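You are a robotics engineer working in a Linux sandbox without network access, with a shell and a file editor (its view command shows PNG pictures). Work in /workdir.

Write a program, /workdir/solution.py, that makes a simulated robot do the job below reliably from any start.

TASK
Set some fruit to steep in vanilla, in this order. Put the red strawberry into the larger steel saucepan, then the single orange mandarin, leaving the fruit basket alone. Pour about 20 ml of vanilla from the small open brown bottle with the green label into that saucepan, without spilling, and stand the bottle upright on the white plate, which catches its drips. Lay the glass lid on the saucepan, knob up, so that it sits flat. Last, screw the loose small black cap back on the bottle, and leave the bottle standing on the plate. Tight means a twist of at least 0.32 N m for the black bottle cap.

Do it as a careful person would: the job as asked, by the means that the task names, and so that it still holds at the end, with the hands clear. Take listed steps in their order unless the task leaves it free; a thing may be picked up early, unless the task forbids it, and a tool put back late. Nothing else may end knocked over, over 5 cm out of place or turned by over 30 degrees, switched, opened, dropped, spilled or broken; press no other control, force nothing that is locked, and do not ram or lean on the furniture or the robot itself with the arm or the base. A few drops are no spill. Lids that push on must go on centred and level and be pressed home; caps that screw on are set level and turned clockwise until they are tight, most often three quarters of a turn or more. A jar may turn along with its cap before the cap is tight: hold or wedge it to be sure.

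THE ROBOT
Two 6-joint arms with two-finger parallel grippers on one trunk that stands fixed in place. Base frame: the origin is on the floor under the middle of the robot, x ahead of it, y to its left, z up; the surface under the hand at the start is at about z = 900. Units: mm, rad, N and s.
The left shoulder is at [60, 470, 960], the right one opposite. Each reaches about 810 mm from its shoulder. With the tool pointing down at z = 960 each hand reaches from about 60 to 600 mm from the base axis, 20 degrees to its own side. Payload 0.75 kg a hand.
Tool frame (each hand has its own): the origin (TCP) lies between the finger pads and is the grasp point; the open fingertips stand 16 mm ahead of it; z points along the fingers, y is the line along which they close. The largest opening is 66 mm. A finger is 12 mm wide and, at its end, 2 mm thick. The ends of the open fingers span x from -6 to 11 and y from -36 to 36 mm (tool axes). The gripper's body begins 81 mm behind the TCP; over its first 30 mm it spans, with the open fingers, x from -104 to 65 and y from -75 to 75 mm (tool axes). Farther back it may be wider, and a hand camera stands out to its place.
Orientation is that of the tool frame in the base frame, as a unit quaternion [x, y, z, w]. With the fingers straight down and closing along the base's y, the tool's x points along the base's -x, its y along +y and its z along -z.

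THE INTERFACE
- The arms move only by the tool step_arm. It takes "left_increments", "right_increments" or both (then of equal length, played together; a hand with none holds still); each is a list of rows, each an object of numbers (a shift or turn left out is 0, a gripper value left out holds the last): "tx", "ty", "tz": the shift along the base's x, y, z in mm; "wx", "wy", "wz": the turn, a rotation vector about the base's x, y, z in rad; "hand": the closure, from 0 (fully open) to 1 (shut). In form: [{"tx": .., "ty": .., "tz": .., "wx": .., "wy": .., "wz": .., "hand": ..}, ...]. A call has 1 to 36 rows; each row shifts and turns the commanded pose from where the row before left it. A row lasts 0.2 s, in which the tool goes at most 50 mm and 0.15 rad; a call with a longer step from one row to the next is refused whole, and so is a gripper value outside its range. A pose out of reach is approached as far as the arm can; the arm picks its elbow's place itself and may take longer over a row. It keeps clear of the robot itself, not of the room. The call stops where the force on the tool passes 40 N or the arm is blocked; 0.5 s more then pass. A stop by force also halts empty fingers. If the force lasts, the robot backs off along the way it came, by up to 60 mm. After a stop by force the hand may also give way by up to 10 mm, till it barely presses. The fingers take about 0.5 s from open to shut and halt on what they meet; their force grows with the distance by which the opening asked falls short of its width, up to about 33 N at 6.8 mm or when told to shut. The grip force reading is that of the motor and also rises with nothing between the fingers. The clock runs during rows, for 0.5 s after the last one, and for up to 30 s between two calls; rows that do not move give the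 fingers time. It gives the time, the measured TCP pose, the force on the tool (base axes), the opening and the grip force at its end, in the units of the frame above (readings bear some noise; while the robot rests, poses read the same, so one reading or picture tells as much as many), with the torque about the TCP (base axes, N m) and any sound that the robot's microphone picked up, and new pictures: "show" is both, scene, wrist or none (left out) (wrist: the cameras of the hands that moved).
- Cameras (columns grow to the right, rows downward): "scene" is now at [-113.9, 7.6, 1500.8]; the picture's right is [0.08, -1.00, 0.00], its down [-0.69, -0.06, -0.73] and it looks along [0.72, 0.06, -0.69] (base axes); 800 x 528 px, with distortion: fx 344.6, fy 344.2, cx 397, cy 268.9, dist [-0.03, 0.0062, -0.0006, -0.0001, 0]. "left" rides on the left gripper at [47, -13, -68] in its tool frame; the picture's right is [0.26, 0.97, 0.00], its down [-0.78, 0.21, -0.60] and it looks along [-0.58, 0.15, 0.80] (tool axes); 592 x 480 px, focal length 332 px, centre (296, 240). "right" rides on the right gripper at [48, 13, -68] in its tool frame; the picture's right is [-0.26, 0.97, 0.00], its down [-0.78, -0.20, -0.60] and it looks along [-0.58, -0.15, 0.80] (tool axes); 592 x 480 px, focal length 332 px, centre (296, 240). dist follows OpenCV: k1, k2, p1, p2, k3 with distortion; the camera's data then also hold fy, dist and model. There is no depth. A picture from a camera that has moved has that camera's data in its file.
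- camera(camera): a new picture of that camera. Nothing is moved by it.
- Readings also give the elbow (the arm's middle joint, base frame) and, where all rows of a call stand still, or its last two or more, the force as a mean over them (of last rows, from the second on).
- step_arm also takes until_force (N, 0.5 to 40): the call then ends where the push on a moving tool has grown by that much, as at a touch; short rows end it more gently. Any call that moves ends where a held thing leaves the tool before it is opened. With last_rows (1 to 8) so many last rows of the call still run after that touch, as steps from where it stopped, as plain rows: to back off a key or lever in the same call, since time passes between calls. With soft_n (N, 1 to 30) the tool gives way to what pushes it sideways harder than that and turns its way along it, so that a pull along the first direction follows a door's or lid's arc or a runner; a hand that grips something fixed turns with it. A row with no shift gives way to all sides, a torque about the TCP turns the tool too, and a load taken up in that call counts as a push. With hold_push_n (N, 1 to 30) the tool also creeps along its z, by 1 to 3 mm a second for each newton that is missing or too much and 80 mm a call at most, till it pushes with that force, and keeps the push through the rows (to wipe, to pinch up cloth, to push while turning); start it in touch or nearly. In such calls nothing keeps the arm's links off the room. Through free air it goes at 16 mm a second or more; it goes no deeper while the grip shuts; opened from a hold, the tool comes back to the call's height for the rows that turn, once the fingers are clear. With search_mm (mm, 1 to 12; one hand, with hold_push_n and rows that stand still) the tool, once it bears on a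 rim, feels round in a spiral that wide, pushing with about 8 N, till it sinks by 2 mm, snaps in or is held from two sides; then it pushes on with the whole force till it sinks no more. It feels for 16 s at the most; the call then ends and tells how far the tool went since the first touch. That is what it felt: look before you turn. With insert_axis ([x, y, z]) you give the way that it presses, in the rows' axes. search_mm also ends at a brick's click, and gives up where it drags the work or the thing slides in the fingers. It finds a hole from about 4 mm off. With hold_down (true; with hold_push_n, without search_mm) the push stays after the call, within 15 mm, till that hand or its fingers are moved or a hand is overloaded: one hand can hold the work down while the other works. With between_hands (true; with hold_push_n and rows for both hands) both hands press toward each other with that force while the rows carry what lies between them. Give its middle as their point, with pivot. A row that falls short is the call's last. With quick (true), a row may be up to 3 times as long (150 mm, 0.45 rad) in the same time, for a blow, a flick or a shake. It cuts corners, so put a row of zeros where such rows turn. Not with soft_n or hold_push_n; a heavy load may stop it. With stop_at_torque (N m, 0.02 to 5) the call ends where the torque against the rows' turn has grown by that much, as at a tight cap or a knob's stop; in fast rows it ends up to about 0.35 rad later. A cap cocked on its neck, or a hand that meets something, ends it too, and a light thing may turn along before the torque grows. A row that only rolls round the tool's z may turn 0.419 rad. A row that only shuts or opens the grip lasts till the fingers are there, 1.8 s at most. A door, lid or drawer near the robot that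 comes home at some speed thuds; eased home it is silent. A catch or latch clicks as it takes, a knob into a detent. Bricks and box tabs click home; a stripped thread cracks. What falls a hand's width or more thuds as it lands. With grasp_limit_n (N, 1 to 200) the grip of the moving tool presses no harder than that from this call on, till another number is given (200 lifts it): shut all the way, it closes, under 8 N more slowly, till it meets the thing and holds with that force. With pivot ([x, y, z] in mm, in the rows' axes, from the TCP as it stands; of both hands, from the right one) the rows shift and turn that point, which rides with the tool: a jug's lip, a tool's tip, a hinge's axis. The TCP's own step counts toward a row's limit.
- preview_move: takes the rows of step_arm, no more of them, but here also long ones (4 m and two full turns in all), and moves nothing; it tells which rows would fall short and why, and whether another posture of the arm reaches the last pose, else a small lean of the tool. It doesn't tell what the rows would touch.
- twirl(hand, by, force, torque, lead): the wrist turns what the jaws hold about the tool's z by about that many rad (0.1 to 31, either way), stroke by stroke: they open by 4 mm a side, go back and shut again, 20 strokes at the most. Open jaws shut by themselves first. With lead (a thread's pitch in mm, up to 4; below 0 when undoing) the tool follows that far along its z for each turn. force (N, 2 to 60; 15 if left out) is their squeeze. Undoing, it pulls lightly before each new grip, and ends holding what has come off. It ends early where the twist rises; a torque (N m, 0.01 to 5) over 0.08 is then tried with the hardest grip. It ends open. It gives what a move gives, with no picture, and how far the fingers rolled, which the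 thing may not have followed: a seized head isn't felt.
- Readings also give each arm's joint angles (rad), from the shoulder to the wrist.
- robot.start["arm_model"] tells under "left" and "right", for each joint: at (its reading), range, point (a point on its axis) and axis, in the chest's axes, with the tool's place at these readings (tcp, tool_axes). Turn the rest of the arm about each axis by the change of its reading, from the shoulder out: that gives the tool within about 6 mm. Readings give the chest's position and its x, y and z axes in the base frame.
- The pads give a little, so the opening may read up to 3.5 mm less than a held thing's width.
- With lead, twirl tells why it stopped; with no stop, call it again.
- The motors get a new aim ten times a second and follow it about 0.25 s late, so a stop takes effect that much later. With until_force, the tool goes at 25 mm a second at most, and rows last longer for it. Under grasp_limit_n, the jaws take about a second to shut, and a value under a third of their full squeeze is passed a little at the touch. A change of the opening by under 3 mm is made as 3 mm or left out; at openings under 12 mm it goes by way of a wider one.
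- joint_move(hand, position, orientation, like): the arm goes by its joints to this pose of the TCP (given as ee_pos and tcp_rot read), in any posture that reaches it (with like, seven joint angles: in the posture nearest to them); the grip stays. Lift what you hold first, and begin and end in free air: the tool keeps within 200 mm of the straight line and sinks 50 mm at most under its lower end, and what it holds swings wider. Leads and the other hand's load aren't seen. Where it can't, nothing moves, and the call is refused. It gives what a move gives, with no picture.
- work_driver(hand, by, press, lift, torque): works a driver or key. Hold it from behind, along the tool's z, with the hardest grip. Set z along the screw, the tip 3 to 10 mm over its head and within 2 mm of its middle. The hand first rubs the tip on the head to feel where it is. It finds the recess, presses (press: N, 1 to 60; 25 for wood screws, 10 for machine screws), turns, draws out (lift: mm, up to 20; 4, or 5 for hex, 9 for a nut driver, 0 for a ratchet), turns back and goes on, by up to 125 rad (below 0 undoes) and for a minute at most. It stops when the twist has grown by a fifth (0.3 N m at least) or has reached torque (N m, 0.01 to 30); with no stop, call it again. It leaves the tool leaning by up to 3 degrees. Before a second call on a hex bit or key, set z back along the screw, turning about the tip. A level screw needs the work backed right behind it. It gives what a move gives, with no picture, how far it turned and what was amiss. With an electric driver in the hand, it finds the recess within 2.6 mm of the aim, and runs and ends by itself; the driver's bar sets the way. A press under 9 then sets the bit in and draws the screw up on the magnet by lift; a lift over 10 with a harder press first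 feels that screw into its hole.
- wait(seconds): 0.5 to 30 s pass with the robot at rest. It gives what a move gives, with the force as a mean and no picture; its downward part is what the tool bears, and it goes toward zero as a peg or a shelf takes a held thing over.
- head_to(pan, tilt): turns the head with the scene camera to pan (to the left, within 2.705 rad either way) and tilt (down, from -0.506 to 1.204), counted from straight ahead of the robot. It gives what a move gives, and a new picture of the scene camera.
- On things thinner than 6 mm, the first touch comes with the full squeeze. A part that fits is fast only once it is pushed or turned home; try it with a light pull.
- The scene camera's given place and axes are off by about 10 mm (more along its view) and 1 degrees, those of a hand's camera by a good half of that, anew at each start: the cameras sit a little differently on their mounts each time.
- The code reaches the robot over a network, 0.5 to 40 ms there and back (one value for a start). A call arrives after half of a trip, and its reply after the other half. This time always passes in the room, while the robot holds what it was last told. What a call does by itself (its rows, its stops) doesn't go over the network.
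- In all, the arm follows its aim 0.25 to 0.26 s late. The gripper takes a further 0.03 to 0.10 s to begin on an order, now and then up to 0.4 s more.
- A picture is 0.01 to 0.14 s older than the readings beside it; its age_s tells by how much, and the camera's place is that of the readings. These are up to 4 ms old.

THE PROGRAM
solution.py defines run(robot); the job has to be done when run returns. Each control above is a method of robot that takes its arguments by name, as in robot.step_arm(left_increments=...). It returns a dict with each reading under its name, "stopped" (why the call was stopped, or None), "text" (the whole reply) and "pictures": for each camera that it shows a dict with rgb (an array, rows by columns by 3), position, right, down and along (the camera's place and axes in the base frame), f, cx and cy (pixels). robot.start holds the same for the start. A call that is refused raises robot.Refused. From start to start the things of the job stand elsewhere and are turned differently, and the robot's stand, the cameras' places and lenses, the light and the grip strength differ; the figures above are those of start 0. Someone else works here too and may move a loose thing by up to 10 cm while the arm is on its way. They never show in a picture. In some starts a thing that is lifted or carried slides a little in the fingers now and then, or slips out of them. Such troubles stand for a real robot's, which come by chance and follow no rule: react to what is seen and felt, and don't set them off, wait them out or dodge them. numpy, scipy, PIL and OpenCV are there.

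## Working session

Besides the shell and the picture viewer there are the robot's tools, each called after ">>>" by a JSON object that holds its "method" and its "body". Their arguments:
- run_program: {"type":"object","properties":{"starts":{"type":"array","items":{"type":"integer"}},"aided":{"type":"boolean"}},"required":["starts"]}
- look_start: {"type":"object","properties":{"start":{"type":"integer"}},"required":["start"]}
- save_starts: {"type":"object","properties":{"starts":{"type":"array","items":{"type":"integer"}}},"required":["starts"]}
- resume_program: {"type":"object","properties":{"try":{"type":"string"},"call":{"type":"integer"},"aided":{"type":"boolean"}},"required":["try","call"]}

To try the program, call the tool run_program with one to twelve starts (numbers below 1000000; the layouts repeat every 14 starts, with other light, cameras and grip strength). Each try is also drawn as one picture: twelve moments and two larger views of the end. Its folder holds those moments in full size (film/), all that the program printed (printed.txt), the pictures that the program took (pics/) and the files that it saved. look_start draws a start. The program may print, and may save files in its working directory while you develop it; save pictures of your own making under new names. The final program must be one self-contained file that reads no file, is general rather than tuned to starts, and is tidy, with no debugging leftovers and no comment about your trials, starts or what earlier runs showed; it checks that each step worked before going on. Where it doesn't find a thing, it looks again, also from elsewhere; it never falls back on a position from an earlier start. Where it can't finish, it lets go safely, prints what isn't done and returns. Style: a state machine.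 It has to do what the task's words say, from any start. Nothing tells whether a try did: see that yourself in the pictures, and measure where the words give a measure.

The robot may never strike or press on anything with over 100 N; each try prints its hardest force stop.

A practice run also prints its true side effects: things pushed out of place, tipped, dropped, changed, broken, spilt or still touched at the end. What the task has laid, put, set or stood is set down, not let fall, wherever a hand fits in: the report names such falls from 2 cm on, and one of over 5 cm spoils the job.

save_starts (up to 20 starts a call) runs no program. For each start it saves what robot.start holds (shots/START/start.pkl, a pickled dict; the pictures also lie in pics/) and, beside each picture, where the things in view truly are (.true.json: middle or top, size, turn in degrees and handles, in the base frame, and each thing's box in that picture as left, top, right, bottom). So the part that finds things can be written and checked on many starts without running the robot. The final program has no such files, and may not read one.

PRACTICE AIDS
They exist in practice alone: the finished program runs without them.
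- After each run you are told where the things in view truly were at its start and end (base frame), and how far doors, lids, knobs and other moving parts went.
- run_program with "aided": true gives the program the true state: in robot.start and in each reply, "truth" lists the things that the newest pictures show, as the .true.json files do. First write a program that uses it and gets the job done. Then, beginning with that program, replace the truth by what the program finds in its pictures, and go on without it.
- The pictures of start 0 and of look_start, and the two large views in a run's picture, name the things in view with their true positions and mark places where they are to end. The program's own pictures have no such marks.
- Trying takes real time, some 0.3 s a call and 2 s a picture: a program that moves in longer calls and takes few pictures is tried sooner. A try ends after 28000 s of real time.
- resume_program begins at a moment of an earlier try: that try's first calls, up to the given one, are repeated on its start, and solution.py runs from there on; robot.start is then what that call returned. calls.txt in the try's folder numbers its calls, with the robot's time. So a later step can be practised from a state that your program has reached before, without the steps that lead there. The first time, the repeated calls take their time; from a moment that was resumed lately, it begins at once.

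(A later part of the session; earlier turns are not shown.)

```bash
cd /workdir/dev; cat parts/65_states.py
```

```text
# ----------------------------------------------------------------------------------------------
# The job as a state machine
# ----------------------------------------------------------------------------------------------

LOW_FALL = 20.0
MOST_PULLS = 5
ATTEMPTS, MOST_STEPS, MOST_WAITS = 5, 90, 250
POUR_RISE = 15.0        # how much higher the hand is while the bottle's foot swings over the rim
STROKE, MOST_STROKES = 1.2, 14
LEAST_TURN = 2.0        # a cap that binds sooner is cocked
BINDING_TWIST, COCKED_TWIST = 0.2, 0.3
# N m as read: the asked 0.32 and the wrist's own friction; and that with a margin, for fingers that hold it
LEAST_TWIST, FIRM_TWIST = 0.44, 0.52
# The mouth's frame is turned so that the capping hand's bulk lies over the holding hand's wrist.
MOUTH = Pose(BOTTLE_HEIGHT * UP, rot_z(np.pi))
ROLL, PRESS = np.array([0, 0, 0, 0, 0, 1.0]), np.array([0, 0.005, 0, 0, 0, 0])
STEPS = {"poured": "pour the vanilla", "stood": "stand the bottle on the plate",
         "covered": "lay the lid on the saucepan", "tight": "screw the cap on", "left": "leave the bottle on the plate"}


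class Job(Worker):
    """Each state does one step, checks it and names the next state."""

    def __init__(self, robot):
        super().__init__(robot)
        self.fruit = ["strawberry", "mandarin"]     # what has yet to go into the pan
        self.pan_home = None                        # where the pan stood at first
        self.pulls, self.pan_touched = 0, False
        self.planned_fall = 0.0
        self.onset = None                           # the bottle's tilt at which the vanilla began to run
        self.poured = 0.0                           # ml
        self.done = set()                           # of "calibrated", "seated", "calm" and the STEPS
        self.capper = None                          # the arm that has taken the cap
        self.cap_seat = None                        # the cap's pose, while the fingers are round it on the neck
        self.turned, self.twist = 0.0, 0.0          # how far it has been turned there, and how hard of late
        self.misses = 0                             # how often in a row the fingers have missed it there
        self.side = 1                               # to which side the pouring hand is turned
        self.failures = {}

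    def next_state(self):
        """The state that carries on from what is done and what the hands hold."""
        loads = self.loads()
        if not self.room.places:
            return "survey" if "calibrated" in self.done else "calibrate"
        if self.pan_touched or not loads and self.drawing():
            return "draw_pan"
        if self.fruit:
            return "lower_fruit" if self.fruit[0] in loads else "take_fruit"
        if "stood" not in self.done:
            return "take_bottle" if "bottle" not in loads else "stand_bottle" if "poured" in self.done else "pour"
        if "covered" not in self.done:
            return "lay_lid" if "lid" in loads else "take_lid"
        if "tight" in self.done:
            if "bottle" in loads:
                return "leave_bottle"
            return "inspect" if "left" not in self.done else "done" if "calm" in self.done else "await_calm"
        if "cap" not in loads and "seated" not in self.done:
            return "take_cap"
        if "bottle" not in loads:
            return "hold_bottle"
        return "seat_cap" if "cap" in loads else "return_to_cap" if self.cap_seat is None else "tighten_cap"

    def calibrate(self):
        turn = (0.35, 0.55, 0.2, 0.7, 0.45)[self.failures.get("calibrate", 0)]
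        for hand, arm in self.arms.items():
            arm.swing(polar_pose(hand, turn * INWARD[hand], 380, 1220, 1.25))
            pictures = []
            for opening in (MAX_OPENING, 46, 26):
                arm.grip(opening)
                pictures.append(arm.picture())
                pictures[-1].clear[:] = True
            arm.grip(MAX_OPENING)
            arm.mount = calibrate_mount(hand, pictures)
        self.done.add("calibrated")

    def survey(self):
        pictures = self.sweep(HANDS, Arm.picture, 1130 + 15 * self.failures.get("survey", 0))
        self.rig.map = CounterMap(pictures)
        pictures = [picture for picture in pictures if picture.located]
        self.rig.map.rescale(pictures, true_scale(pictures))
        note("survey", pictures)
        missing = [name for name in KINDS if self.sight(name, pictures) is None]
        if missing:
            self.room.places.clear()
            raise Trouble("not found: " + ", ".join(missing))
        self.pan_home = self.room.places["pan"]
        self.align_head()

    # ---- the fruit

    def drawing(self):
        """How to draw the pan nearer, if that is worth doing for what is still to go into it or onto it."""
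        if self.pulls >= MOST_PULLS or "covered" in self.done or self.room.in_pan(self.room.places["lid"]):
            return None
        astray = self.pulls and flat_distance(self.room.places["pan"], self.pan_home) > PAN_LEEWAY + 4
        return plan_drawing(self.room, self.pan_home, -np.inf if astray else 10 if self.fruit else 55)

    def draw_pan(self):
        """Draws the pan a little nearer by its rim; the state's next turn sees where it has got to."""
        self.seek("pan")
        self.pan_touched = False
        self.glance()
        drawing = self.drawing()
        if drawing is None:
            return
        hand, goal = drawing
        self.pulls += 1
        stance = plan_rim_pinch(self.room, hand, goal)
        if stance is None:
            raise Trouble("the pan's rim is out of reach")
        self.pan_touched = True
        stance = self.pinch("pan", stance)
        self.arms[hand].line(stance.at(goal).down, 25)
        note("drew", self.arms[hand], stance.at(goal))
        self.let_go(self.arms[hand])

    def take_fruit(self):
        name, room = self.fruit[0], self.room
        if room.in_pan(self.seek(name)):
            return self.next_fruit()
        self.glance()
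        if self.drawing():
            return
        falls = {}
        for hand in HANDS:
            descent = plan_descent(room, hand, name, GRIPS[name].hold(0).place(GRIPS[name].height * UP))
            if descent:
                falls[hand] = max(descent.fall, LOW_FALL)
        if not falls:
            raise Trouble("the pan is out of reach")
        hands = [hand for hand in falls if falls[hand] < min(falls.values()) + 4]
        grasps = list(filter(None, (plan_grasp(room, hand, name) for hand in hands)))
        if not grasps:
            return self.hand_over(name, hands[0])
        self.planned_fall = min(falls.values())
        self.take(name, min(grasps, key=lambda grasp: grasp.cost))

    def review_pan(self, arm, state):
        """Glances at the pan before the arm takes its load there; after a failure, looks more closely."""
        if self.failures.get(state):
            self.step_aside(arm)
            self.seek("pan", OTHER[arm.hand])
            self.alone(arm.hand)
        self.glance()
        return self.room.places["pan"]

    def lower_fruit(self):
        name, room = self.fruit[0], self.room
        arm = self.holder(name)
        self.review_pan(arm, "lower_fruit")
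        centre = arm.held.place(GRIPS[name].height * UP)
        for _ in range(2):
            descent = plan_descent(room, arm.hand, name, centre)
            if descent is None or descent.fall > self.planned_fall + 15:
                self.set_down(arm)
                raise Trouble("the pan has moved out of this hand's reach")
            self.travel(arm, descent.poses[0])
            self.feel_hold(arm)
            pan = room.places["pan"]
            if flat_distance(self.align(arm, "pan"), pan) < 1.5:
                break
        arm.settle(descent.poses[0], within=2)
        arm.move(arm.through(descent.poses[1:], 50))
        arm.settle(descent.poses[-1], within=3, tries=2)
        note("descended", arm, descent)
        arm.load = None
        arm.grip(min(arm.opening + 12, MAX_OPENING))
        arm.move(arm.through(descent.poses[-2::-1], 70))
        room.places[name] = at_height(descent.poses[-1].place(centre), pan[2] + PAN_FLOOR)
        if not room.in_pan(self.seek(name, arm.hand)):
            raise Trouble(f"the {name} is not in the pan")
        self.next_fruit()

    def next_fruit(self):
        self.stowed.add(self.fruit.pop(0))
        self.failures.clear()

    # ---- the vanilla

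    def take_bottle(self):
        room, options = self.room, []
        self.seek("bottle")
        self.glance()
        held = GRIPS["bottle"].hold(GRIPS["bottle"].tilts[0])
        for hand in HANDS:
            for side in (-1, 1):
                pouring = plan_pouring(room, hand, held, side)
                if pouring is not None:
                    like = forearm_roll(hand, pouring.upright)
                    grasp = plan_grasp(room, hand, "bottle", like)
                    options.append((pouring.cost + (grasp.cost if grasp else 10), hand, side, like, grasp))
        note("pour options", [(round(o[0], 1), o[1], o[2], round(o[3], 1)) for o in options])
        if not options:
            raise Trouble("the pan is out of reach")
        _, hand, self.side, like, grasp = min(options, key=lambda option: option[0])
        if grasp is None:
            return self.hand_over("bottle", hand, like)
        self.take("bottle", grasp)

    def pour(self):
        arm, room = self.holder("bottle"), self.room
        watcher = self.arms[OTHER[arm.hand]]
        self.check_hold(arm)
        if arm.held.local(GRIPS["bottle"].pinch)[2] > GRIPS["bottle"].height + 6:
            self.set_down(arm)
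            raise Trouble("the bottle has slid down in the fingers")
        pan, held = self.review_pan(arm, "pour"), arm.held
        pouring = plan_pouring(room, arm.hand, held, self.side)
        if pouring is None:
            self.set_down(arm)
            raise Trouble("the pan has moved out of this hand's reach")
        self.alone(arm.hand)
        self.travel(arm, pouring.pose(0, POUR_RISE))
        swept = np.vstack([arm.bulk()] + [pose.place(arm.skin()) for pose in pouring.poses()])
        floor = np.vstack([pouring.splash, pan + PAN_FLOOR * UP + 60 * radials(FULL_CIRCLE[::6])])
        self.travel(watcher, plan_watch(watcher.hand, pan, floor, swept, pouring.poses()[-2].place(arm.skin())))
        self.confirm_pan(watcher, pan)
        self.check_hold(arm)
        if np.linalg.norm(arm.held.p - held.p) > 5:
            raise Trouble("the bottle has slid in the fingers")
        arm.line(pouring.pose(1.0, POUR_RISE), 70)
        arm.line(pouring.pose(1.0), 40)
        arm.settle(pouring.pose(1.0), within=4)
        self.dose(arm, watcher, pouring.way)
        self.tip(arm, pouring.way, 55, 60)
        self.rig.call("wait", seconds=1.5)
        arm.line(pouring.pose(1.0, POUR_RISE), 40)
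        self.tip(arm, pouring.way, 0, 30)
        note("keep", "after", watcher.picture())

    def confirm_pan(self, watcher, planned):
        pan = self.sight("pan", [self.view(watcher)])
        if pan is None or flat_distance(pan, planned) > 12:
            raise Trouble("the pan has moved")
        return pan

    def tip(self, arm, way, degrees, speed):
        """Rolls the wrist alone till the bottle is tilted so far, at so many degrees a second."""
        rolls = way * np.linspace(-2.2, 1.8, 101)
        tilts = np.degrees([bottle_tilt(rolled(arm.pose, roll), arm.held) for roll in rolls])
        rising = slice(tilts.argmin(), tilts.argmin() + 55)
        roll = np.interp(degrees, tilts[rising], rolls[rising])
        shares = eased(int(np.degrees(abs(roll)) / (0.2 * speed)) + 1)
        arm.move(arm.joints + np.outer(shares * roll, ROLL))

    def dose(self, arm, watcher, way):
        """Tips the bottle on in small steps till drops show in the pan, and then till the pool is wide enough."""
        def tilt():
            return np.degrees(bottle_tilt(arm.pose, arm.held))

        def tip_on(degrees):
            aim = tilt() + degrees
            for _ in range(8):
                if tilt() > aim - 0.15:
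                    break
                arm.roll(way * np.radians(max(0.8 * (aim - tilt()), 0.2)), int(3 * (aim - tilt())) + 1)

        def look(pause=0.0):
            if pause:
                self.rig.call("wait", seconds=pause)
            self.feel_hold(arm)
            lookout.hide(np.split((arm.pose @ arm.held).place(load_skin("bottle")), 2) + arm.parts()[:4])
            picture = watcher.picture()
            note("pouring", picture, tilt(), lookout, np.split((arm.pose @ arm.held).place(load_skin("bottle")), 2) + arm.parts()[:4])
            return picture

        self.tip(arm, way, DRY_TILT - 5, 18)
        dry = [self.view(watcher)]
        for _ in range(2):
            arm.roll(way * np.radians(DRY_TILT - tilt()) * len(dry) / 2, 3)
            dry.append(watcher.picture())
        lookout, seen = Lookout(dry, self.room.places["pan"]), []
        note("dry", dry, self.room.places["pan"])
        # In a pan that is wet already, the pool tells less than the tilt.
        most = (WANTED_ML + (6 if self.onset is None else -2)) / ML_PER_DEGREE
        for _ in range(int(2 * (LAST_TILT - DRY_TILT) / TILT_STEP)):
            if tilt() > LAST_TILT:
                break
            if self.onset is None:
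                arm.roll(way * np.radians(TILT_STEP))
                seen.append((tilt(), lookout.specks(look())))
                if seen[-1][1] > SURE_SPECKS:
                    self.onset = next(angle for angle, area in seen[-3:] if area > FIRST_SPECKS)
                continue
            lacking = (WANTED_ML - self.poured) / ML_PER_DEGREE
            tip_on(max(self.onset + 2 - tilt(), np.clip(lacking, 0.25, 0.9) if self.poured else 0))
            pictures = [look(pause) for pause in (1.5, 0.5, 0.5, 0.5, 0.5)]
            self.poured = np.interp(np.mean([lookout.pool(picture) for picture in pictures]), POOL_SHARES, POOL_ML)
            note("level", tilt(), self.onset, self.poured)
            if self.poured < POOL_ML[1] and max(map(lookout.specks, pictures)) < WET_SPECKS:
                self.onset = tilt() - 1.5
            if self.poured > WANTED_ML - 0.8 or tilt() > self.onset + most:
                return self.done.add("poured")
        raise Trouble("no vanilla comes from the bottle")

    def stand_bottle(self):
        arm = self.holder("bottle")
        self.seek("plate", OTHER[arm.hand])
        self.sight("cap", [self.view(self.arms[OTHER[arm.hand]])])
        self.alone(arm.hand)
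        self.glance()
        stance = plan_standing(self.room, arm.hand, arm.held, arm.joints[3])
        if stance is None:
            raise Trouble("there is no room for the bottle on the plate")
        self.put(arm, stance)
        if not self.room.on_plate(self.room.places["bottle"]):
            raise Trouble("the bottle does not stand on the plate")
        self.done.add("stood")

    # ---- the lid

    def take_lid(self):
< truncated lines 315-352 >
...if self.lid_sits(self.watch_lid(watcher, arm.pose @ arm.held, arm.wobble(stance.place))):
                break
        self.let_go(arm)
        lid = self.watch_lid(watcher, Pose(stance.place), np.diag([4, 4, 2, 0.03, 0.03, 0]))
        room.places["lid"] = lid.p
        if not self.lid_sits(lid):
            raise Trouble("the lid does not sit flat")
        self.stowed |= {"lid", "pan"}
        self.done.add("covered")

    def watch_lid(self, watcher, guess, basis):
        """The pose in which the other hand sees the lid, which may hang askew by its knob."""
        picture = self.view(watcher)
        askew = about(0.03 * np.eye(6)[:, 3:5], guess.place(KNOB_HEIGHT * UP), guess.p)
        fits = [fit_outline([picture], lid_outline, guess.nudged(askew @ start), np.c_[basis, askew])
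                for start in ((0, 0), (2.5, 0), (-2.5, 0), (0, 2.5), (0, -2.5))]
        lid, support, visible = max(fits, key=lambda fit: fit[1] - 0.5 * angle_between(fit[0].R[:, 2], guess.R[:, 2]))
        note("lid", picture, lid, self.room.places["pan"], support, visible)
        if not picture.located or support < 0.45 or visible < 0.2:
            raise Trouble("the lid is not to be seen over the pan")
        return lid

    def hover_lid(self, arm, watcher, stance):
        """Levels and centres the lid just over the rim, by what the other hand sees; returns the stance that lays it."""
        for _ in range(5):
            self.feel_hold(arm)
            lid = self.watch_lid(watcher, arm.pose @ arm.held, arm.wobble(stance.place))
            arm.held = arm.pose.inverse() @ lid
            stance = stance.at(stance.place, arm.held)
            if (flat_distance(lid.p, stance.place) < 1.0 and 7 < lid.p[2] - stance.place[2] < 15
                    and angle_between(lid.R[:, 2], UP) < 0.035):
                break
            near = leaned_out(arm.hand, stance.down.shifted(11 * UP))
            arm.line(near, 30)
            arm.settle(near, within=0.7, along=UP, point=arm.held.p)
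        return stance

    def lid_sits(self, lid):
        pan = self.room.places["pan"]
        return flat_distance(lid.p, pan) < 3 and lid.p[2] < pan[2] + LID_SEAT + 2

    # ---- the cap

    def take_cap(self):
        room, options = self.room, []
        self.seek("cap")
        self.glance()
        for hand in HANDS:
            grasp = plan_grasp(room, hand, "cap")
            if grasp is not None:
                options.append((grasp.cost + 10 * capping_place(room, hand)[1], grasp))
        if not options:
            self.done.discard("stood")
            raise Trouble("the bottle leaves no room to take the cap")
        self.capper = self.arms[self.take("cap", min(options, key=lambda option: option[0])[1]).hand]

    def hold_bottle(self):
        room, holder = self.room, self.arms[OTHER[self.capper.hand]]
        aside = np.array([420, room.places["plate"][1] - 260 * INWARD[self.capper.hand], COUNTER + 75])
        waiting = Pose(aside, tool_axes(bearing(self.capper.hand, aside), 0))
        self.travel(self.capper, leaned_out(self.capper.hand, waiting))
        self.seek("plate", holder.hand)
        self.seek("bottle", holder.hand)
        bottle, _ = capping_place(room, self.capper.hand)
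        stance = plan_stance(with_thing(room, "cap", None), holder.hand, "bottle", room.places["bottle"],
                             STEADYING, onward=[bottle.p, room.places["plate"] + PLATE_FLOOR * UP])
        if stance is None:
            raise Trouble("the bottle is out of reach")
        self.take("bottle", stance, lift=False)

    def facing(self, holder):
        """The turn of the held bottle about the upright."""
        axes = (holder.pose @ holder.held).R
        return Pose(R=rot_z(np.arctan2(axes[1, 0], axes[0, 0])))

    def shift_bottle(self, arm, bottle):
        """Moves the held bottle to another place and lean on the plate, barely lifting it."""
        goal = bottle @ self.facing(arm) @ arm.held.inverse()
        lift = 5 if self.room.on_plate(self.room.places["bottle"]) else 35
        if np.linalg.norm(goal.p - arm.pose.p) > 4:
            arm.move(arm.through([arm.pose.shifted(lift * UP), goal.shifted(lift * UP)], 40))
            arm.settle(goal.shifted(3 * UP), within=2, along=UP)
        arm.line(goal.shifted(-4 * UP), 15)
        note("shifted", (arm.pose @ arm.held).p, bottle.p)
        self.room.places["bottle"] = at_height((arm.pose @ arm.held).p, bottle.p[2])

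    def find_mouth(self, outline):
        """Brings the bottle within the capping hand's reach, which then looks twice at its mouth."""
        capper, holder, pictures = self.capper, self.holder("bottle"), []
        mouth = self.facing(holder) @ MOUTH
        tools = mouth @ Pose(10 * UP) @ capper.held.inverse(), mouth @ TWISTING.inverse()
        self.shift_bottle(holder, capping_place(self.room, capper.hand, tools)[0])
        guess = holder.pose @ holder.held @ MOUTH
        for side in (-18, 18):
            self.travel(capper, leaned_out(capper.hand, guess @ Pose([14, side, 30]) @ capper.held.inverse()), 80)
            pictures.append(capper.look())
            if capper.load:
                self.feel_hold(capper)
                pictures[-1] = pictures[-1].hiding((capper.pose @ capper.held).place(1.05 * load_skin("cap")))
        pictures = [picture for picture in pictures if picture.located]
        mouth, support, visible = fit_outline(pictures, outline, guess, np.diag([4, 4, 1, 0, 0, 0])[:, :3], 0.3)
        note("mouth", pictures, guess, mouth, support, visible)
        if visible < 0.5 or capper.load and support < 0.35:
            raise Trouble("the bottle's mouth is not to be seen")
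        return mouth

    def seat_cap(self):
        capper, mouth = self.capper, self.find_mouth(mouth_outline)
        self.check_hold(capper)
        axis = mouth.R[:, 2]

        def tool(height):
            return mouth @ Pose(height * UP) @ capper.held.inverse()
        capper.line(tool(10), 40)
        capper.settle(tool(5), within=1.0, along=axis, point=capper.held.p)
        capper.look()
        capper.settle(tool(4), within=0.6, along=axis, point=capper.held.p)
        for _ in range(4):
            capper.line(tool(-CAP_SEAT - 4), 15)
            self.feel_hold(capper)
            capper.look()
            depth = -mouth.local((capper.pose @ capper.held).p)[2]
            note("seating", mouth.local((capper.pose @ capper.held).p))
            if depth > CAP_SEAT - 1.5:
                break
        else:
            raise Trouble("the cap does not go onto the neck")
        capper.load = None
        capper.grip(GRIPS["cap"].width + 10)
        self.cap_seat = mouth @ Pose(-min(depth, CAP_SEAT + 2) * UP)
        self.turned, self.twist = 0.0, 0.0
        self.done.add("seated")

    def return_to_cap(self):
        """Brings the fingers back round the cap, after they have lost it on the neck."""
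        capper = self.capper
        capper.held = TWISTING
        capper.grip(MAX_OPENING)
        seat = self.find_mouth(capped_outline) @ Pose(-(CAP_SEAT + 2) * UP)
        for height in (15, 0):
            tool = seat @ Pose(height * UP) @ TWISTING.inverse()
            capper.line(leaned_out(capper.hand, tool), 40)
        capper.settle(tool, within=1.2, point=TWISTING.p)
        self.cap_seat = seat

    def feel_cap(self):
        """A cap that the fingers miss again and again is no longer on the neck."""
        if abs(self.capper.opening - GRIPS["cap"].width) < 2.5:
            self.misses = 0
            return
        self.cap_seat, self.misses = None, self.misses + 1
        if self.misses > 2:
            self.done.discard("seated")
        raise Trouble("the fingers have lost the cap")

    def retake_cap(self, way, held):
        """Takes the cap anew, with the wrist wound back for a stroke."""
        capper, start = self.capper, rolled(self.cap_seat @ held.inverse(), -way * STROKE / 2)
        capper.grip(GRIPS["cap"].width + 10, rows=1)
        capper.line(start, 300)
        capper.settle(start, within=1.2, point=held.p, tries=2)
        capper.grip(0, rows=1)
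        self.feel_cap()

    def stroke(self, way):
        """Turns the cap, while the shoulder keeps it down on the neck. Tells whether it may have bound."""
        capper, first = self.capper, self.capper.joints
        pressed = first + (way > 0) * PRESS
        stopped = capper.play(pressed + np.outer(np.linspace(0, way * STROKE, 16), ROLL),
                              stop_at_torque=BINDING_TWIST if way > 0 else 1.0)
        note("stroke", capper, 0, stopped)
        self.turned += capper.joints[5] - first[5]
        self.feel_cap()
        return bool(stopped) or capper.twist > BINDING_TWIST

    def wrench(self, wanted):
        """Turns the cap on by small steps while it binds, till it has taken the wanted twist."""
        bound, self.twist = self.twist > BINDING_TWIST, 0.0
        for step in range(20):
            self.capper.play([self.capper.joints + 0.02 * ROLL], still=3)
            note("stroke", self.capper, 0, None)
            self.twist = max(self.twist, self.capper.twist)
            self.feel_cap()
            if self.twist > wanted or step > 3 and not bound and self.twist < BINDING_TWIST:
                break

    def tighten_cap(self):
        for _ in range(MOST_STROKES):
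            self.feel_hold(self.holder("bottle"))
            self.retake_cap(1, TWISTING)
            before = self.twist
            if before <= BINDING_TWIST and not self.stroke(1):
                continue
            early = self.turned < LEAST_TURN
            self.wrench(COCKED_TWIST if early else FIRM_TWIST)
            if early and self.twist > COCKED_TWIST:
                break
            if self.twist > FIRM_TWIST or min(before, self.twist) > LEAST_TWIST:
                return self.done.add("tight")
        held = GRIPS["cap"].hold(0)
        for _ in range(min(int(self.turned / STROKE) + 1, 5)):
            self.retake_cap(-1, held)
            self.stroke(-1)
        self.capper.load, self.capper.held, self.cap_seat = "cap", held, None
        self.done.discard("seated")
        raise Trouble("the cap does not run on its thread")

    def leave_bottle(self):
        holder = self.holder("bottle")
        self.rise(self.arms[OTHER[holder.hand]])
        self.alone(holder.hand)
        self.shift_bottle(holder, Pose(self.room.places["plate"] + PLATE_FLOOR * UP))
        self.let_go(holder)

    def inspect(self):
        if not self.room.on_plate(self.seek("bottle")):
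            self.done.discard("stood")
            raise Trouble("the bottle does not stand on the plate")
        self.done.add("left")

    def await_calm(self):
        """Watches through the lid till the fruit, which the vanilla may have set adrift, lies still."""
        pan = self.room.places["pan"]
        arm = self.alone(min(HANDS, key=lambda hand: flat_distance(pan, SHOULDER[hand])))
        self.travel(arm, overhead(arm.hand, pan))
        self.rig.call("wait", seconds=2)
        picture, changes = self.view(arm), []
        while len(changes) < MOST_WAITS and (len(changes) < 2 or max(changes[-2:]) > CALM_AREA):
            lookout = Lookout([picture], pan)
            self.rig.call("wait", seconds=3)
            picture = arm.picture()
            changes.append(lookout.change(picture))
            note("calm", changes[-1])
        self.done.add("calm")

    # ---- when a step has not worked

    def recover(self):
        """Brings the hands into free air, without what has slipped from them."""
        for arm in self.arms.values():
            if arm.load and not self.still_holds(arm):
                below = (arm.pose @ arm.held).p
                self.room.places[arm.load] = at_height(below, self.room.floor(arm.load, below))
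                arm.load = None
        capping = "stood" in self.done and ("cap" in self.loads() or self.cap_seat is not None)
        for arm in sorted(self.arms.values(), key=lambda arm: -arm.pose.p[2]):
            if arm.load == "bottle" and "stood" not in self.done:
                self.tip(arm, 1, 0, 45)
            elif arm.load == "bottle":
                if not capping:
                    self.leave_bottle()
                continue
            self.rise(arm)

    def set_down(self, arm):
        """Stands the load where it came from, or else on a free spot."""
        name, room = arm.load, self.room
        spots = [spot for spot in (room.places[name], *room.free_spots(name))
                 if room.is_free(name, spot) and (name == "cap" or name in FRUIT or not room.on_plate(spot))]
        stance = next(filter(None, (plan_stance(room, arm.hand, name, spot, arm.held, arm.joints[3])
                                    for spot in spots)), None)
        if stance is None:
            raise Trouble(f"there is no place to set the {name} down")
        self.alone(arm.hand)
        self.lower(arm, stance)
        self.let_go(arm)

    def retire(self, arm):
        """Takes a hand out of the way; the lid and the bottle stay level."""
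        if arm.load in ("lid", "bottle"):
            self.step_aside(arm)
        else:
            self.travel(arm, self.rest_pose(arm.hand))

    def clear_hands(self):
        """Sets down what is held, the bottle first, and takes the hands out of the way."""
        arms = sorted(self.arms.values(), key=lambda arm: -arm.pose.p[2])
        moves = [lambda arm=arm: self.retire(arm) for arm in arms if arm.load != "bottle"]
        for arm in sorted(arms, key=lambda arm: arm.load != "bottle"):
            if arm.load:
                standing = arm.load == "bottle" and "stood" in self.done
                moves += [self.leave_bottle if standing else lambda arm=arm: self.set_down(arm),
                          lambda arm=arm: self.retire(arm)]
        for move in moves:
            try:
                move()
            except Trouble as trouble:
                print(f"While clearing the hands: {trouble}.")

    def left_undone(self):
        return ([f"put the {name} into the saucepan" for name in self.fruit]
                + [text for step, text in STEPS.items() if step not in self.done])

    def work(self):
        state = self.next_state()
        for _ in range(MOST_STEPS):
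            note("state", state)
            try:
                getattr(self, state)()
                state = self.next_state()
            except (Trouble, np.linalg.LinAlgError, cv2.error) as trouble:
                print(f"{state}: {trouble}")
                note("trouble", state, trouble)
                self.failures[state] = self.failures.get(state, 0) + 1
                if self.failures[state] > ATTEMPTS:
                    break
                state = "recover"
            if state == "done":
                break
        self.clear_hands()
        undone = self.left_undone()
        print("Not done: " + "; ".join(undone) + "." if undone else f"Done, with about {self.poured:.0f} ml poured.")


def run(robot):
    Job(robot).work()
```

```bash
cd /workdir/dev; cat devkit.py; cat parts/57_gauge.py; sed -n 312,356p parts/65_states.py
```

```text
import resource, pickle, os, time, traceback
np.set_printoptions(precision=1,suppress=True,linewidth=200)
TN={'pan':'saucepan','plate':'side plate','lid':'saucepan lid','strawberry':'strawberry','mandarin':'mandarin','bottle':'vanilla extract bottle','cap':'black bottle cap'}
LOG=[];G={}
def log(*a): LOG.append('[%d %.0f] '%(G['spy'].n,G['spy'].last.get('time',0))+' '.join(str(x) for x in a))
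def say(*a): log(*a);print(LOG[-1])
class Spy:
    def __init__(s,robot): s.robot=robot;s.start=s.last=robot.start;s.Refused=robot.Refused;s.truth={};s.fruit={};s.n=0;s.note(robot.start);s.notes=[];G['spy']=s;s.npic=0
    def note(s,r):
        for t in r.get('truth',[]) or []:
            o=s.truth.get(t['name'])
            if o and t['name'] in TN.values() and t['name'] not in G['job'].stowed and np.linalg.norm(np.array(o['centre'])-t['centre'])>3 and t['name'] not in [TN.get(a.load) for a in G['job'].arms.values()]: log('TRUTH moved',t['name'],o['centre'],t['centre'],t.get('tilt'),'tcp',[a.pose.p for a in G['job'].arms.values()])
            if t['name'] in('strawberry','mandarin') and 'job' in G and 'poured' in G['job'].done:
                o=s.fruit.get(t['name'])
                if o is None or r.get('time',0)-o[0]>8: log('FRUIT',t['name'],t['centre'],t.get('tilt'),t.get('yaw'),'real/sim %.1f'%(sum(n[1] for n in s.notes[-10:])/max(s.notes[-1][2]-s.notes[-10][2],1) if len(s.notes)>10 and s.notes[-1][2] and s.notes[-10][2] else 0));s.fruit[t['name']]=(r.get('time',0),)
            s.truth[t['name']]=t
    def __getattr__(s,name):
        def f(**k):
            t0=time.time();r=getattr(s.robot,name)(**k);s.notes.append((name,time.time()-t0,r.get('time')));s.n+=1
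            if 'time' in r: s.last=r
            s.note(r)
            if r.get('stopped'): log('STOP',r['stopped'][:95],'spans',[round(span(h,a.pose)) for h,a in G['job'].arms.items()])
            for l in r['text'].split('\n'):
                if 'sound' in l or 'heard' in l: say(l)
            if name=='twirl' or 'search_mm' in k: log(name,' | '.join(l for l in r['text'].split('\n') if not l.startswith(('left_','right_','chest','head','time'))))
            return r
        return f
def keep(tag,*x):
    with open('keep.pkl','ab') as f: pickle.dump([tuple(pack(y) for y in (tag,)+x)],f)
    return x[0]
def tr(name):
    t=G['spy'].truth.get(TN[name]);return t and (t['centre'],t.get('tilt'))+((t.get('yaw'),) if name=='pan' else ())
def err(a,b): e=a.step_to(b);return '%s %s'%(e[:3],np.degrees(e[3:]))
def rel(hand=None):
    spy=G['spy']
    if not spy.truth: return ''
    spy.camera(camera=hand or [a.hand for a in G['job'].arms.values() if a.load=='cap'][0]);c,b=spy.truth[TN['cap']],spy.truth[TN['bottle']]
    return 'cap-bottle %s tilts %s %s yaws %s %s b %s'%(np.array(c['centre'])-b['centre'],c.get('tilt'),b.get('tilt'),c['yaw'],b['yaw'],b['centre'])
def note(tag,*a):
    if tag=='fit': log('    fit',a[0],a[1],a[2].p,'%.2f %.2f'%a[3:])
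    elif tag=='sight':
        log('  sight',a[0],a[2],'truth',tr(a[0]),[getattr(p,'matches',0)*(1 if p.located else -1) for p in a[1]][:2])
        if len(a[1])==1: keep('sight',a[1][0],a[0],a[2],G['spy'].n)
    elif tag=='settled': log('  settled',a[0].hand,err(a[0].pose,a[1]),a[2])
    elif tag=='hold': log('  hold',a[0].load,'w%.1f'%a[0].opening,err(a[0].held,a[2]),'%.2f %.2f'%a[3:],a[1].located,tr(a[0].load));keep('hold',a[1],a[0].load,a[0].mount,a[2],G['spy'].n)
    elif tag=='took': log('  took',a[1],a[0].hand,'w%.1f'%a[0].opening,'tilt %.0f'%np.degrees(angle_between(a[2].down.R[:,2],-UP)),err(a[0].pose,a[2].down))
    elif tag=='lowered': log('  lowered',a[0].load,err(a[0].pose,a[1].down))
    elif tag=='descended': log('  descended fall %.0f'%a[1].fall,err(a[0].pose,a[1].poses[-1]))
    elif tag=='survey':
        for p in a[0]: keep('survey',p)
    elif tag=='glance':
        log('  glance',a[0],a[1],a[2],'%.2f'%a[3])
    elif tag=='align': log('  align',a[1],a[2].located,err(Pose(a[3]),a[4]),'%.2f %.2f'%a[5:],tr(a[1]));keep('fit',a[2],a[1],a[4],G['spy'].n)
    elif tag=='lid': log('  lid seen',a[1].p-a[2],np.degrees(rotvec(rot(np.cross(UP,a[1].R[:,2])))),'%.2f %.2f'%a[3:],tr('lid'));keep('fit',a[0],'lid',a[1],G['spy'].n)
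    elif tag=='mouth':
        log('  mouth',a[2].p,a[2].p-a[1].p,'%.2f %.2f'%a[3:],tr('bottle'))
        for p in a[0]: keep('fit',p,'mouth' if G['job'].capper.load else 'capped',a[2],G['spy'].n)
    elif tag=='dry':
        for p in a[0]: keep('dry',p,a[1],G['spy'].n)
    elif tag=='drew': log('  drew w%.1f'%a[0].opening,err(a[0].pose,a[1].down))
    elif tag=='pouring': log('  pouring tilt %.1f stains %.0f pool %.2f'%(a[1],a[2].specks(a[0]),a[2].pool(a[0])),tr('bottle'));keep('pour',a[0],a[1],a[3],G['spy'].n)
    elif tag=='seating': log('  seating',a[0],rel())
    elif tag=='stroke': log('  stroke q5 %.2f w %.1f twist %.2f -> %.2f'%(a[0].joints[5],a[0].opening,a[1],a[0].twist),rel(a[0].hand),bool(a[2]))
    elif tag=='state':
        if a[0] in G['until'] or a[0]=='recover' and G.get('strict'): raise Halt
    elif tag=='trouble': log('TROUBLE',*a)
    elif tag=='keep': keep(*a,G['spy'].n)
    else: log(' ',tag,*a)
def pack(x):
    if isinstance(x,Picture): return {**x.__dict__,'grey':None,'tones':{},'pose':(x.pose.p,x.pose.R),'clear':np.packbits(x.clear)}
    return (x.p,x.R) if isinstance(x,Pose) else x
def dump():
    open('log.txt','w').write('\n'.join(LOG)+'\n')
def freeze(x):
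    if isinstance(x,(Pose,Speckles,CounterMap,Room)): return ('@',type(x).__name__,freeze(x.__dict__))
    return {k:freeze(v) for k,v in x.items()} if isinstance(x,dict) else x
def thaw(x):
    if isinstance(x,tuple) and len(x)==3 and isinstance(x[0],str) and x[0]=='@':
        c=globals()[x[1]];o=c.__new__(c);o.__dict__.update(thaw(x[2]));return o
    return {k:thaw(v) for k,v in x.items()} if isinstance(x,dict) else x
def save_state(job,state):
    if job.rig.map is None: return
    if not G.get('mapsaved'): G['mapsaved']=1;pickle.dump(freeze(job.rig.map),open('map.pkl','wb'))
    pickle.dump(freeze({'job':{k:v for k,v in job.__dict__.items() if k not in('rig','arms','capper')},'capper':job.capper and job.capper.hand,'readings':{k:v for k,v in job.rig.readings.items() if k not in('pictures','truth')},'arms':{h:{k:v for k,v in a.__dict__.items() if k!='rig'} for h,a in job.arms.items()}}),open('state_%d.pkl'%G['spy'].n,'wb'))
def load_state(job,run,n):
    d=thaw(pickle.load(open('/workdir/runs/%s/state_%d.pkl'%(run,n),'rb')));job.__dict__.update(d['job']);job.rig.map=thaw(pickle.load(open('/workdir/runs/%s/map.pkl'%run,'rb')))
    job.rig.readings={**d['readings'],**job.rig.readings};G['spy'].n=n
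    for h,a in job.arms.items(): a.__dict__.update(d['arms'][h])
    job.capper=job.arms.get(d.get('capper'))
class Halt(Exception): pass
def states(job,until=(),hook=None):
    G['until'],G['hook']=until,hook
    try: job.work()
    except Halt: log('END')
def run(robot):
    spy=Spy(robot);G['job']=job=Job(spy)
    try: body(job,spy)
    except Exception: say(traceback.format_exc()[-900:])
    finally:
        dump();print('sim %.0f s, real %.0f s'%(spy.last.get('time',0),sum(n[1] for n in spy.notes)))


# ----------------------------------------------------------------------------------------------
# Measuring the vanilla: its first drops speckle the pan, and then a dark pool spreads over the floor
# ----------------------------------------------------------------------------------------------

WANTED_ML = 20.0
ML_PER_DEGREE = 5.0                   # from its first drops on, the bottle gives this evenly
DRY_TILT, LAST_TILT, TILT_STEP = 77.0, 100.0, 0.4     # degrees
FIRST_SPECKS, SURE_SPECKS, WET_SPECKS = 50.0, 170.0, 260.0      # square mm
POOL_SHARES, POOL_ML = (0, 0.04, 0.1, 0.28, 0.45, 0.6, 0.8), (10, 12.5, 14.7, 18, 20, 22, 27)
CALM_AREA = 60.0                      # square mm that may change while all lies still


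def disc(size):
    return cv2.getStructuringElement(cv2.MORPH_ELLIPSE, (size, size))


def lightness(picture):
    return np.log(cv2.GaussianBlur(picture.grey, (0, 0), 0.7) + 12)


class Lookout:
    """Compares the pictures that a resting camera takes of the pan's inside with its first ones."""

    def __init__(self, pictures, pan):
        self.first = pictures[0]
        opening = pan + PAN_HEIGHT * UP + (PAN_INSIDE - 6) * radials(FULL_CIRCLE)
        self.inside = self.first.clear & ~self.first.hiding(opening).clear
        self.pixel_area = (np.linalg.norm(self.first.pose.p - pan) / self.first.f) ** 2
        grid = np.moveaxis(np.mgrid[-78:79:1.5, -78:79:1.5, 0:1], 0, -1)[:, :, 0] + pan + PAN_FLOOR * UP
        self.grid = self.first.project(grid)
        self.floor = over_pan_wall(pan, self.first.pose.p, grid) & (flat_distance(grid, pan) < 74)
        self.old_spots = cv2.dilate(np.max([self.spots(picture) for picture in pictures], 0), disc(7))

    @staticmethod
    def spots(picture):
        """How much darker each small spot is than its surroundings."""
        return cv2.morphologyEx(lightness(picture), cv2.MORPH_BLACKHAT, disc(7))

    def hide(self, clouds):
        """Leaves out what lies behind these clouds of points."""
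        self.inside &= cv2.erode(self.first.hiding(*clouds).clear.astype(np.uint8), np.ones((15, 15))) > 0

    def specks(self, picture):
        """The area of the new drops, beside the fruit's own markings."""
        red = cv2.morphologyEx(coloured(picture, "red").astype(np.uint8), cv2.MORPH_OPEN, disc(5))
        orange = cv2.morphologyEx(coloured(picture, "orange").astype(np.uint8), cv2.MORPH_CLOSE, disc(15))
        fruit = cv2.dilate(red, disc(11)) | cv2.morphologyEx(orange, cv2.MORPH_GRADIENT, disc(7))
        return self.pixel_area * np.sum((self.spots(picture) - self.old_spots)[self.inside & (fruit == 0)] > 0.13)

    def bare_floor(self, picture):
        """Which points of the floor's grid are in view beside the fruit, which is lighter than the vanilla."""
        steel = np.percentile(self.first.grey[self.inside], 60)
        fruit = (coloured(picture, "red") | coloured(picture, "orange")) & (picture.rgb[..., 0] > 0.6 * steel)
        fruit = cv2.dilate(cv2.morphologyEx(fruit.astype(np.uint8), cv2.MORPH_OPEN, disc(5)), disc(11))
        return self.floor & (sample((self.inside & (fruit == 0)).astype(np.float32), self.grid) > 0.5)

    def pool(self, picture):
        """The share of the floor in view that has turned dark, glints aside."""
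        def spread(values):
            return cv2.GaussianBlur(values, (0, 0), 2) + 1e-3 * cv2.GaussianBlur(values, (0, 0), 12)
        was_bare = self.bare_floor(self.first).astype(float)
        dry = spread(was_bare * sample(lightness(self.first), self.grid)) / (spread(was_bare) + 1e-12)
        gain = sample(lightness(picture), self.grid) - dry
        dark = cv2.morphologyEx((gain < -0.47).astype(np.uint8), cv2.MORPH_OPEN, disc(3))
        counted = self.bare_floor(picture) & (gain < 0.35)
        return dark[counted].sum() / max(counted.sum(), 300)

    def change(self, picture):
        """The area that has changed by more than the camera's creep and flicker account for."""
        before, now = lightness(self.first), lightness(picture)
        now -= np.median((now - before)[self.inside])
        beyond = np.maximum(cv2.erode(before, disc(7)) - now, now - cv2.dilate(before, disc(7)))
        return self.pixel_area * np.sum(beyond[self.inside] > 0.15)
    # ---- the lid

    def take_lid(self):
        room, options = self.room, []
        self.seek("lid")
        self.glance()
        seat = room.places["pan"] + LID_SEAT * UP
        for hand in HANDS:
            for tilt in GRIPS["lid"].tilts:
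                held = GRIPS["lid"].hold(tilt)
                laying = plan_stance(with_thing(room, "pan", None), hand, "lid", seat, held)
                grasp = laying and plan_stance(room, hand, "lid", room.places["lid"], held,
                                               forearm_roll(hand, laying.down))
                if grasp:
                    options.append((grasp.cost + laying.cost + 1.5 * tilt, grasp))
        if not options:
            raise Trouble("the lid is out of reach")
        self.take("lid", min(options, key=lambda option: option[0])[1])

    def lay_lid(self):
        arm, room = self.holder("lid"), self.room
        watcher = self.arms[OTHER[arm.hand]]
        seat = self.review_pan(arm, "lay_lid") + LID_SEAT * UP
        stance = plan_stance(with_thing(room, "pan", None), arm.hand, "lid", seat, arm.held, arm.joints[3])
        if stance is None or self.failures.get("lay_lid") == 2:
            self.set_down(arm)
            raise Trouble("the lid has to be taken anew")
        if (bearing(arm.hand, arm.pose.p) - bearing(arm.hand, seat)) * INWARD[arm.hand] > -0.12:
            self.step_aside(arm)
        hand_points = hand_skin(arm.hand, MAX_OPENING)
        swept = np.vstack([pose.place(hand_points) for pose in (stance.down, stance.up, stance.back)]
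                          + [forearm_skin(arm.hand, arm.solve(stance.up))])
        ring = stance.place + LID_RIM * radials(FULL_CIRCLE) + LID_RIM_HEIGHT * UP
        self.travel(watcher, plan_watch(watcher.hand, room.places["pan"], ring, swept, stance.down.place(hand_points)))
        stance = stance.at(self.confirm_pan(watcher, room.places["pan"]) + LID_SEAT * UP)
        self.travel(arm, stance.up)
        for _ in range(3):
            stance = self.hover_lid(arm, watcher, stance)
            arm.line(stance.down.shifted(-2 * UP), 20)
            note("lowered", arm, stance)
            if self.lid_sits(self.watch_lid(watcher, arm.pose @ arm.held, arm.wobble(stance.place))):
                break
        self.let_go(arm)
        lid = self.watch_lid(watcher, Pose(stance.place), np.diag([4, 4, 2, 0.03, 0.03, 0]))
        room.places["lid"] = lid.p
```

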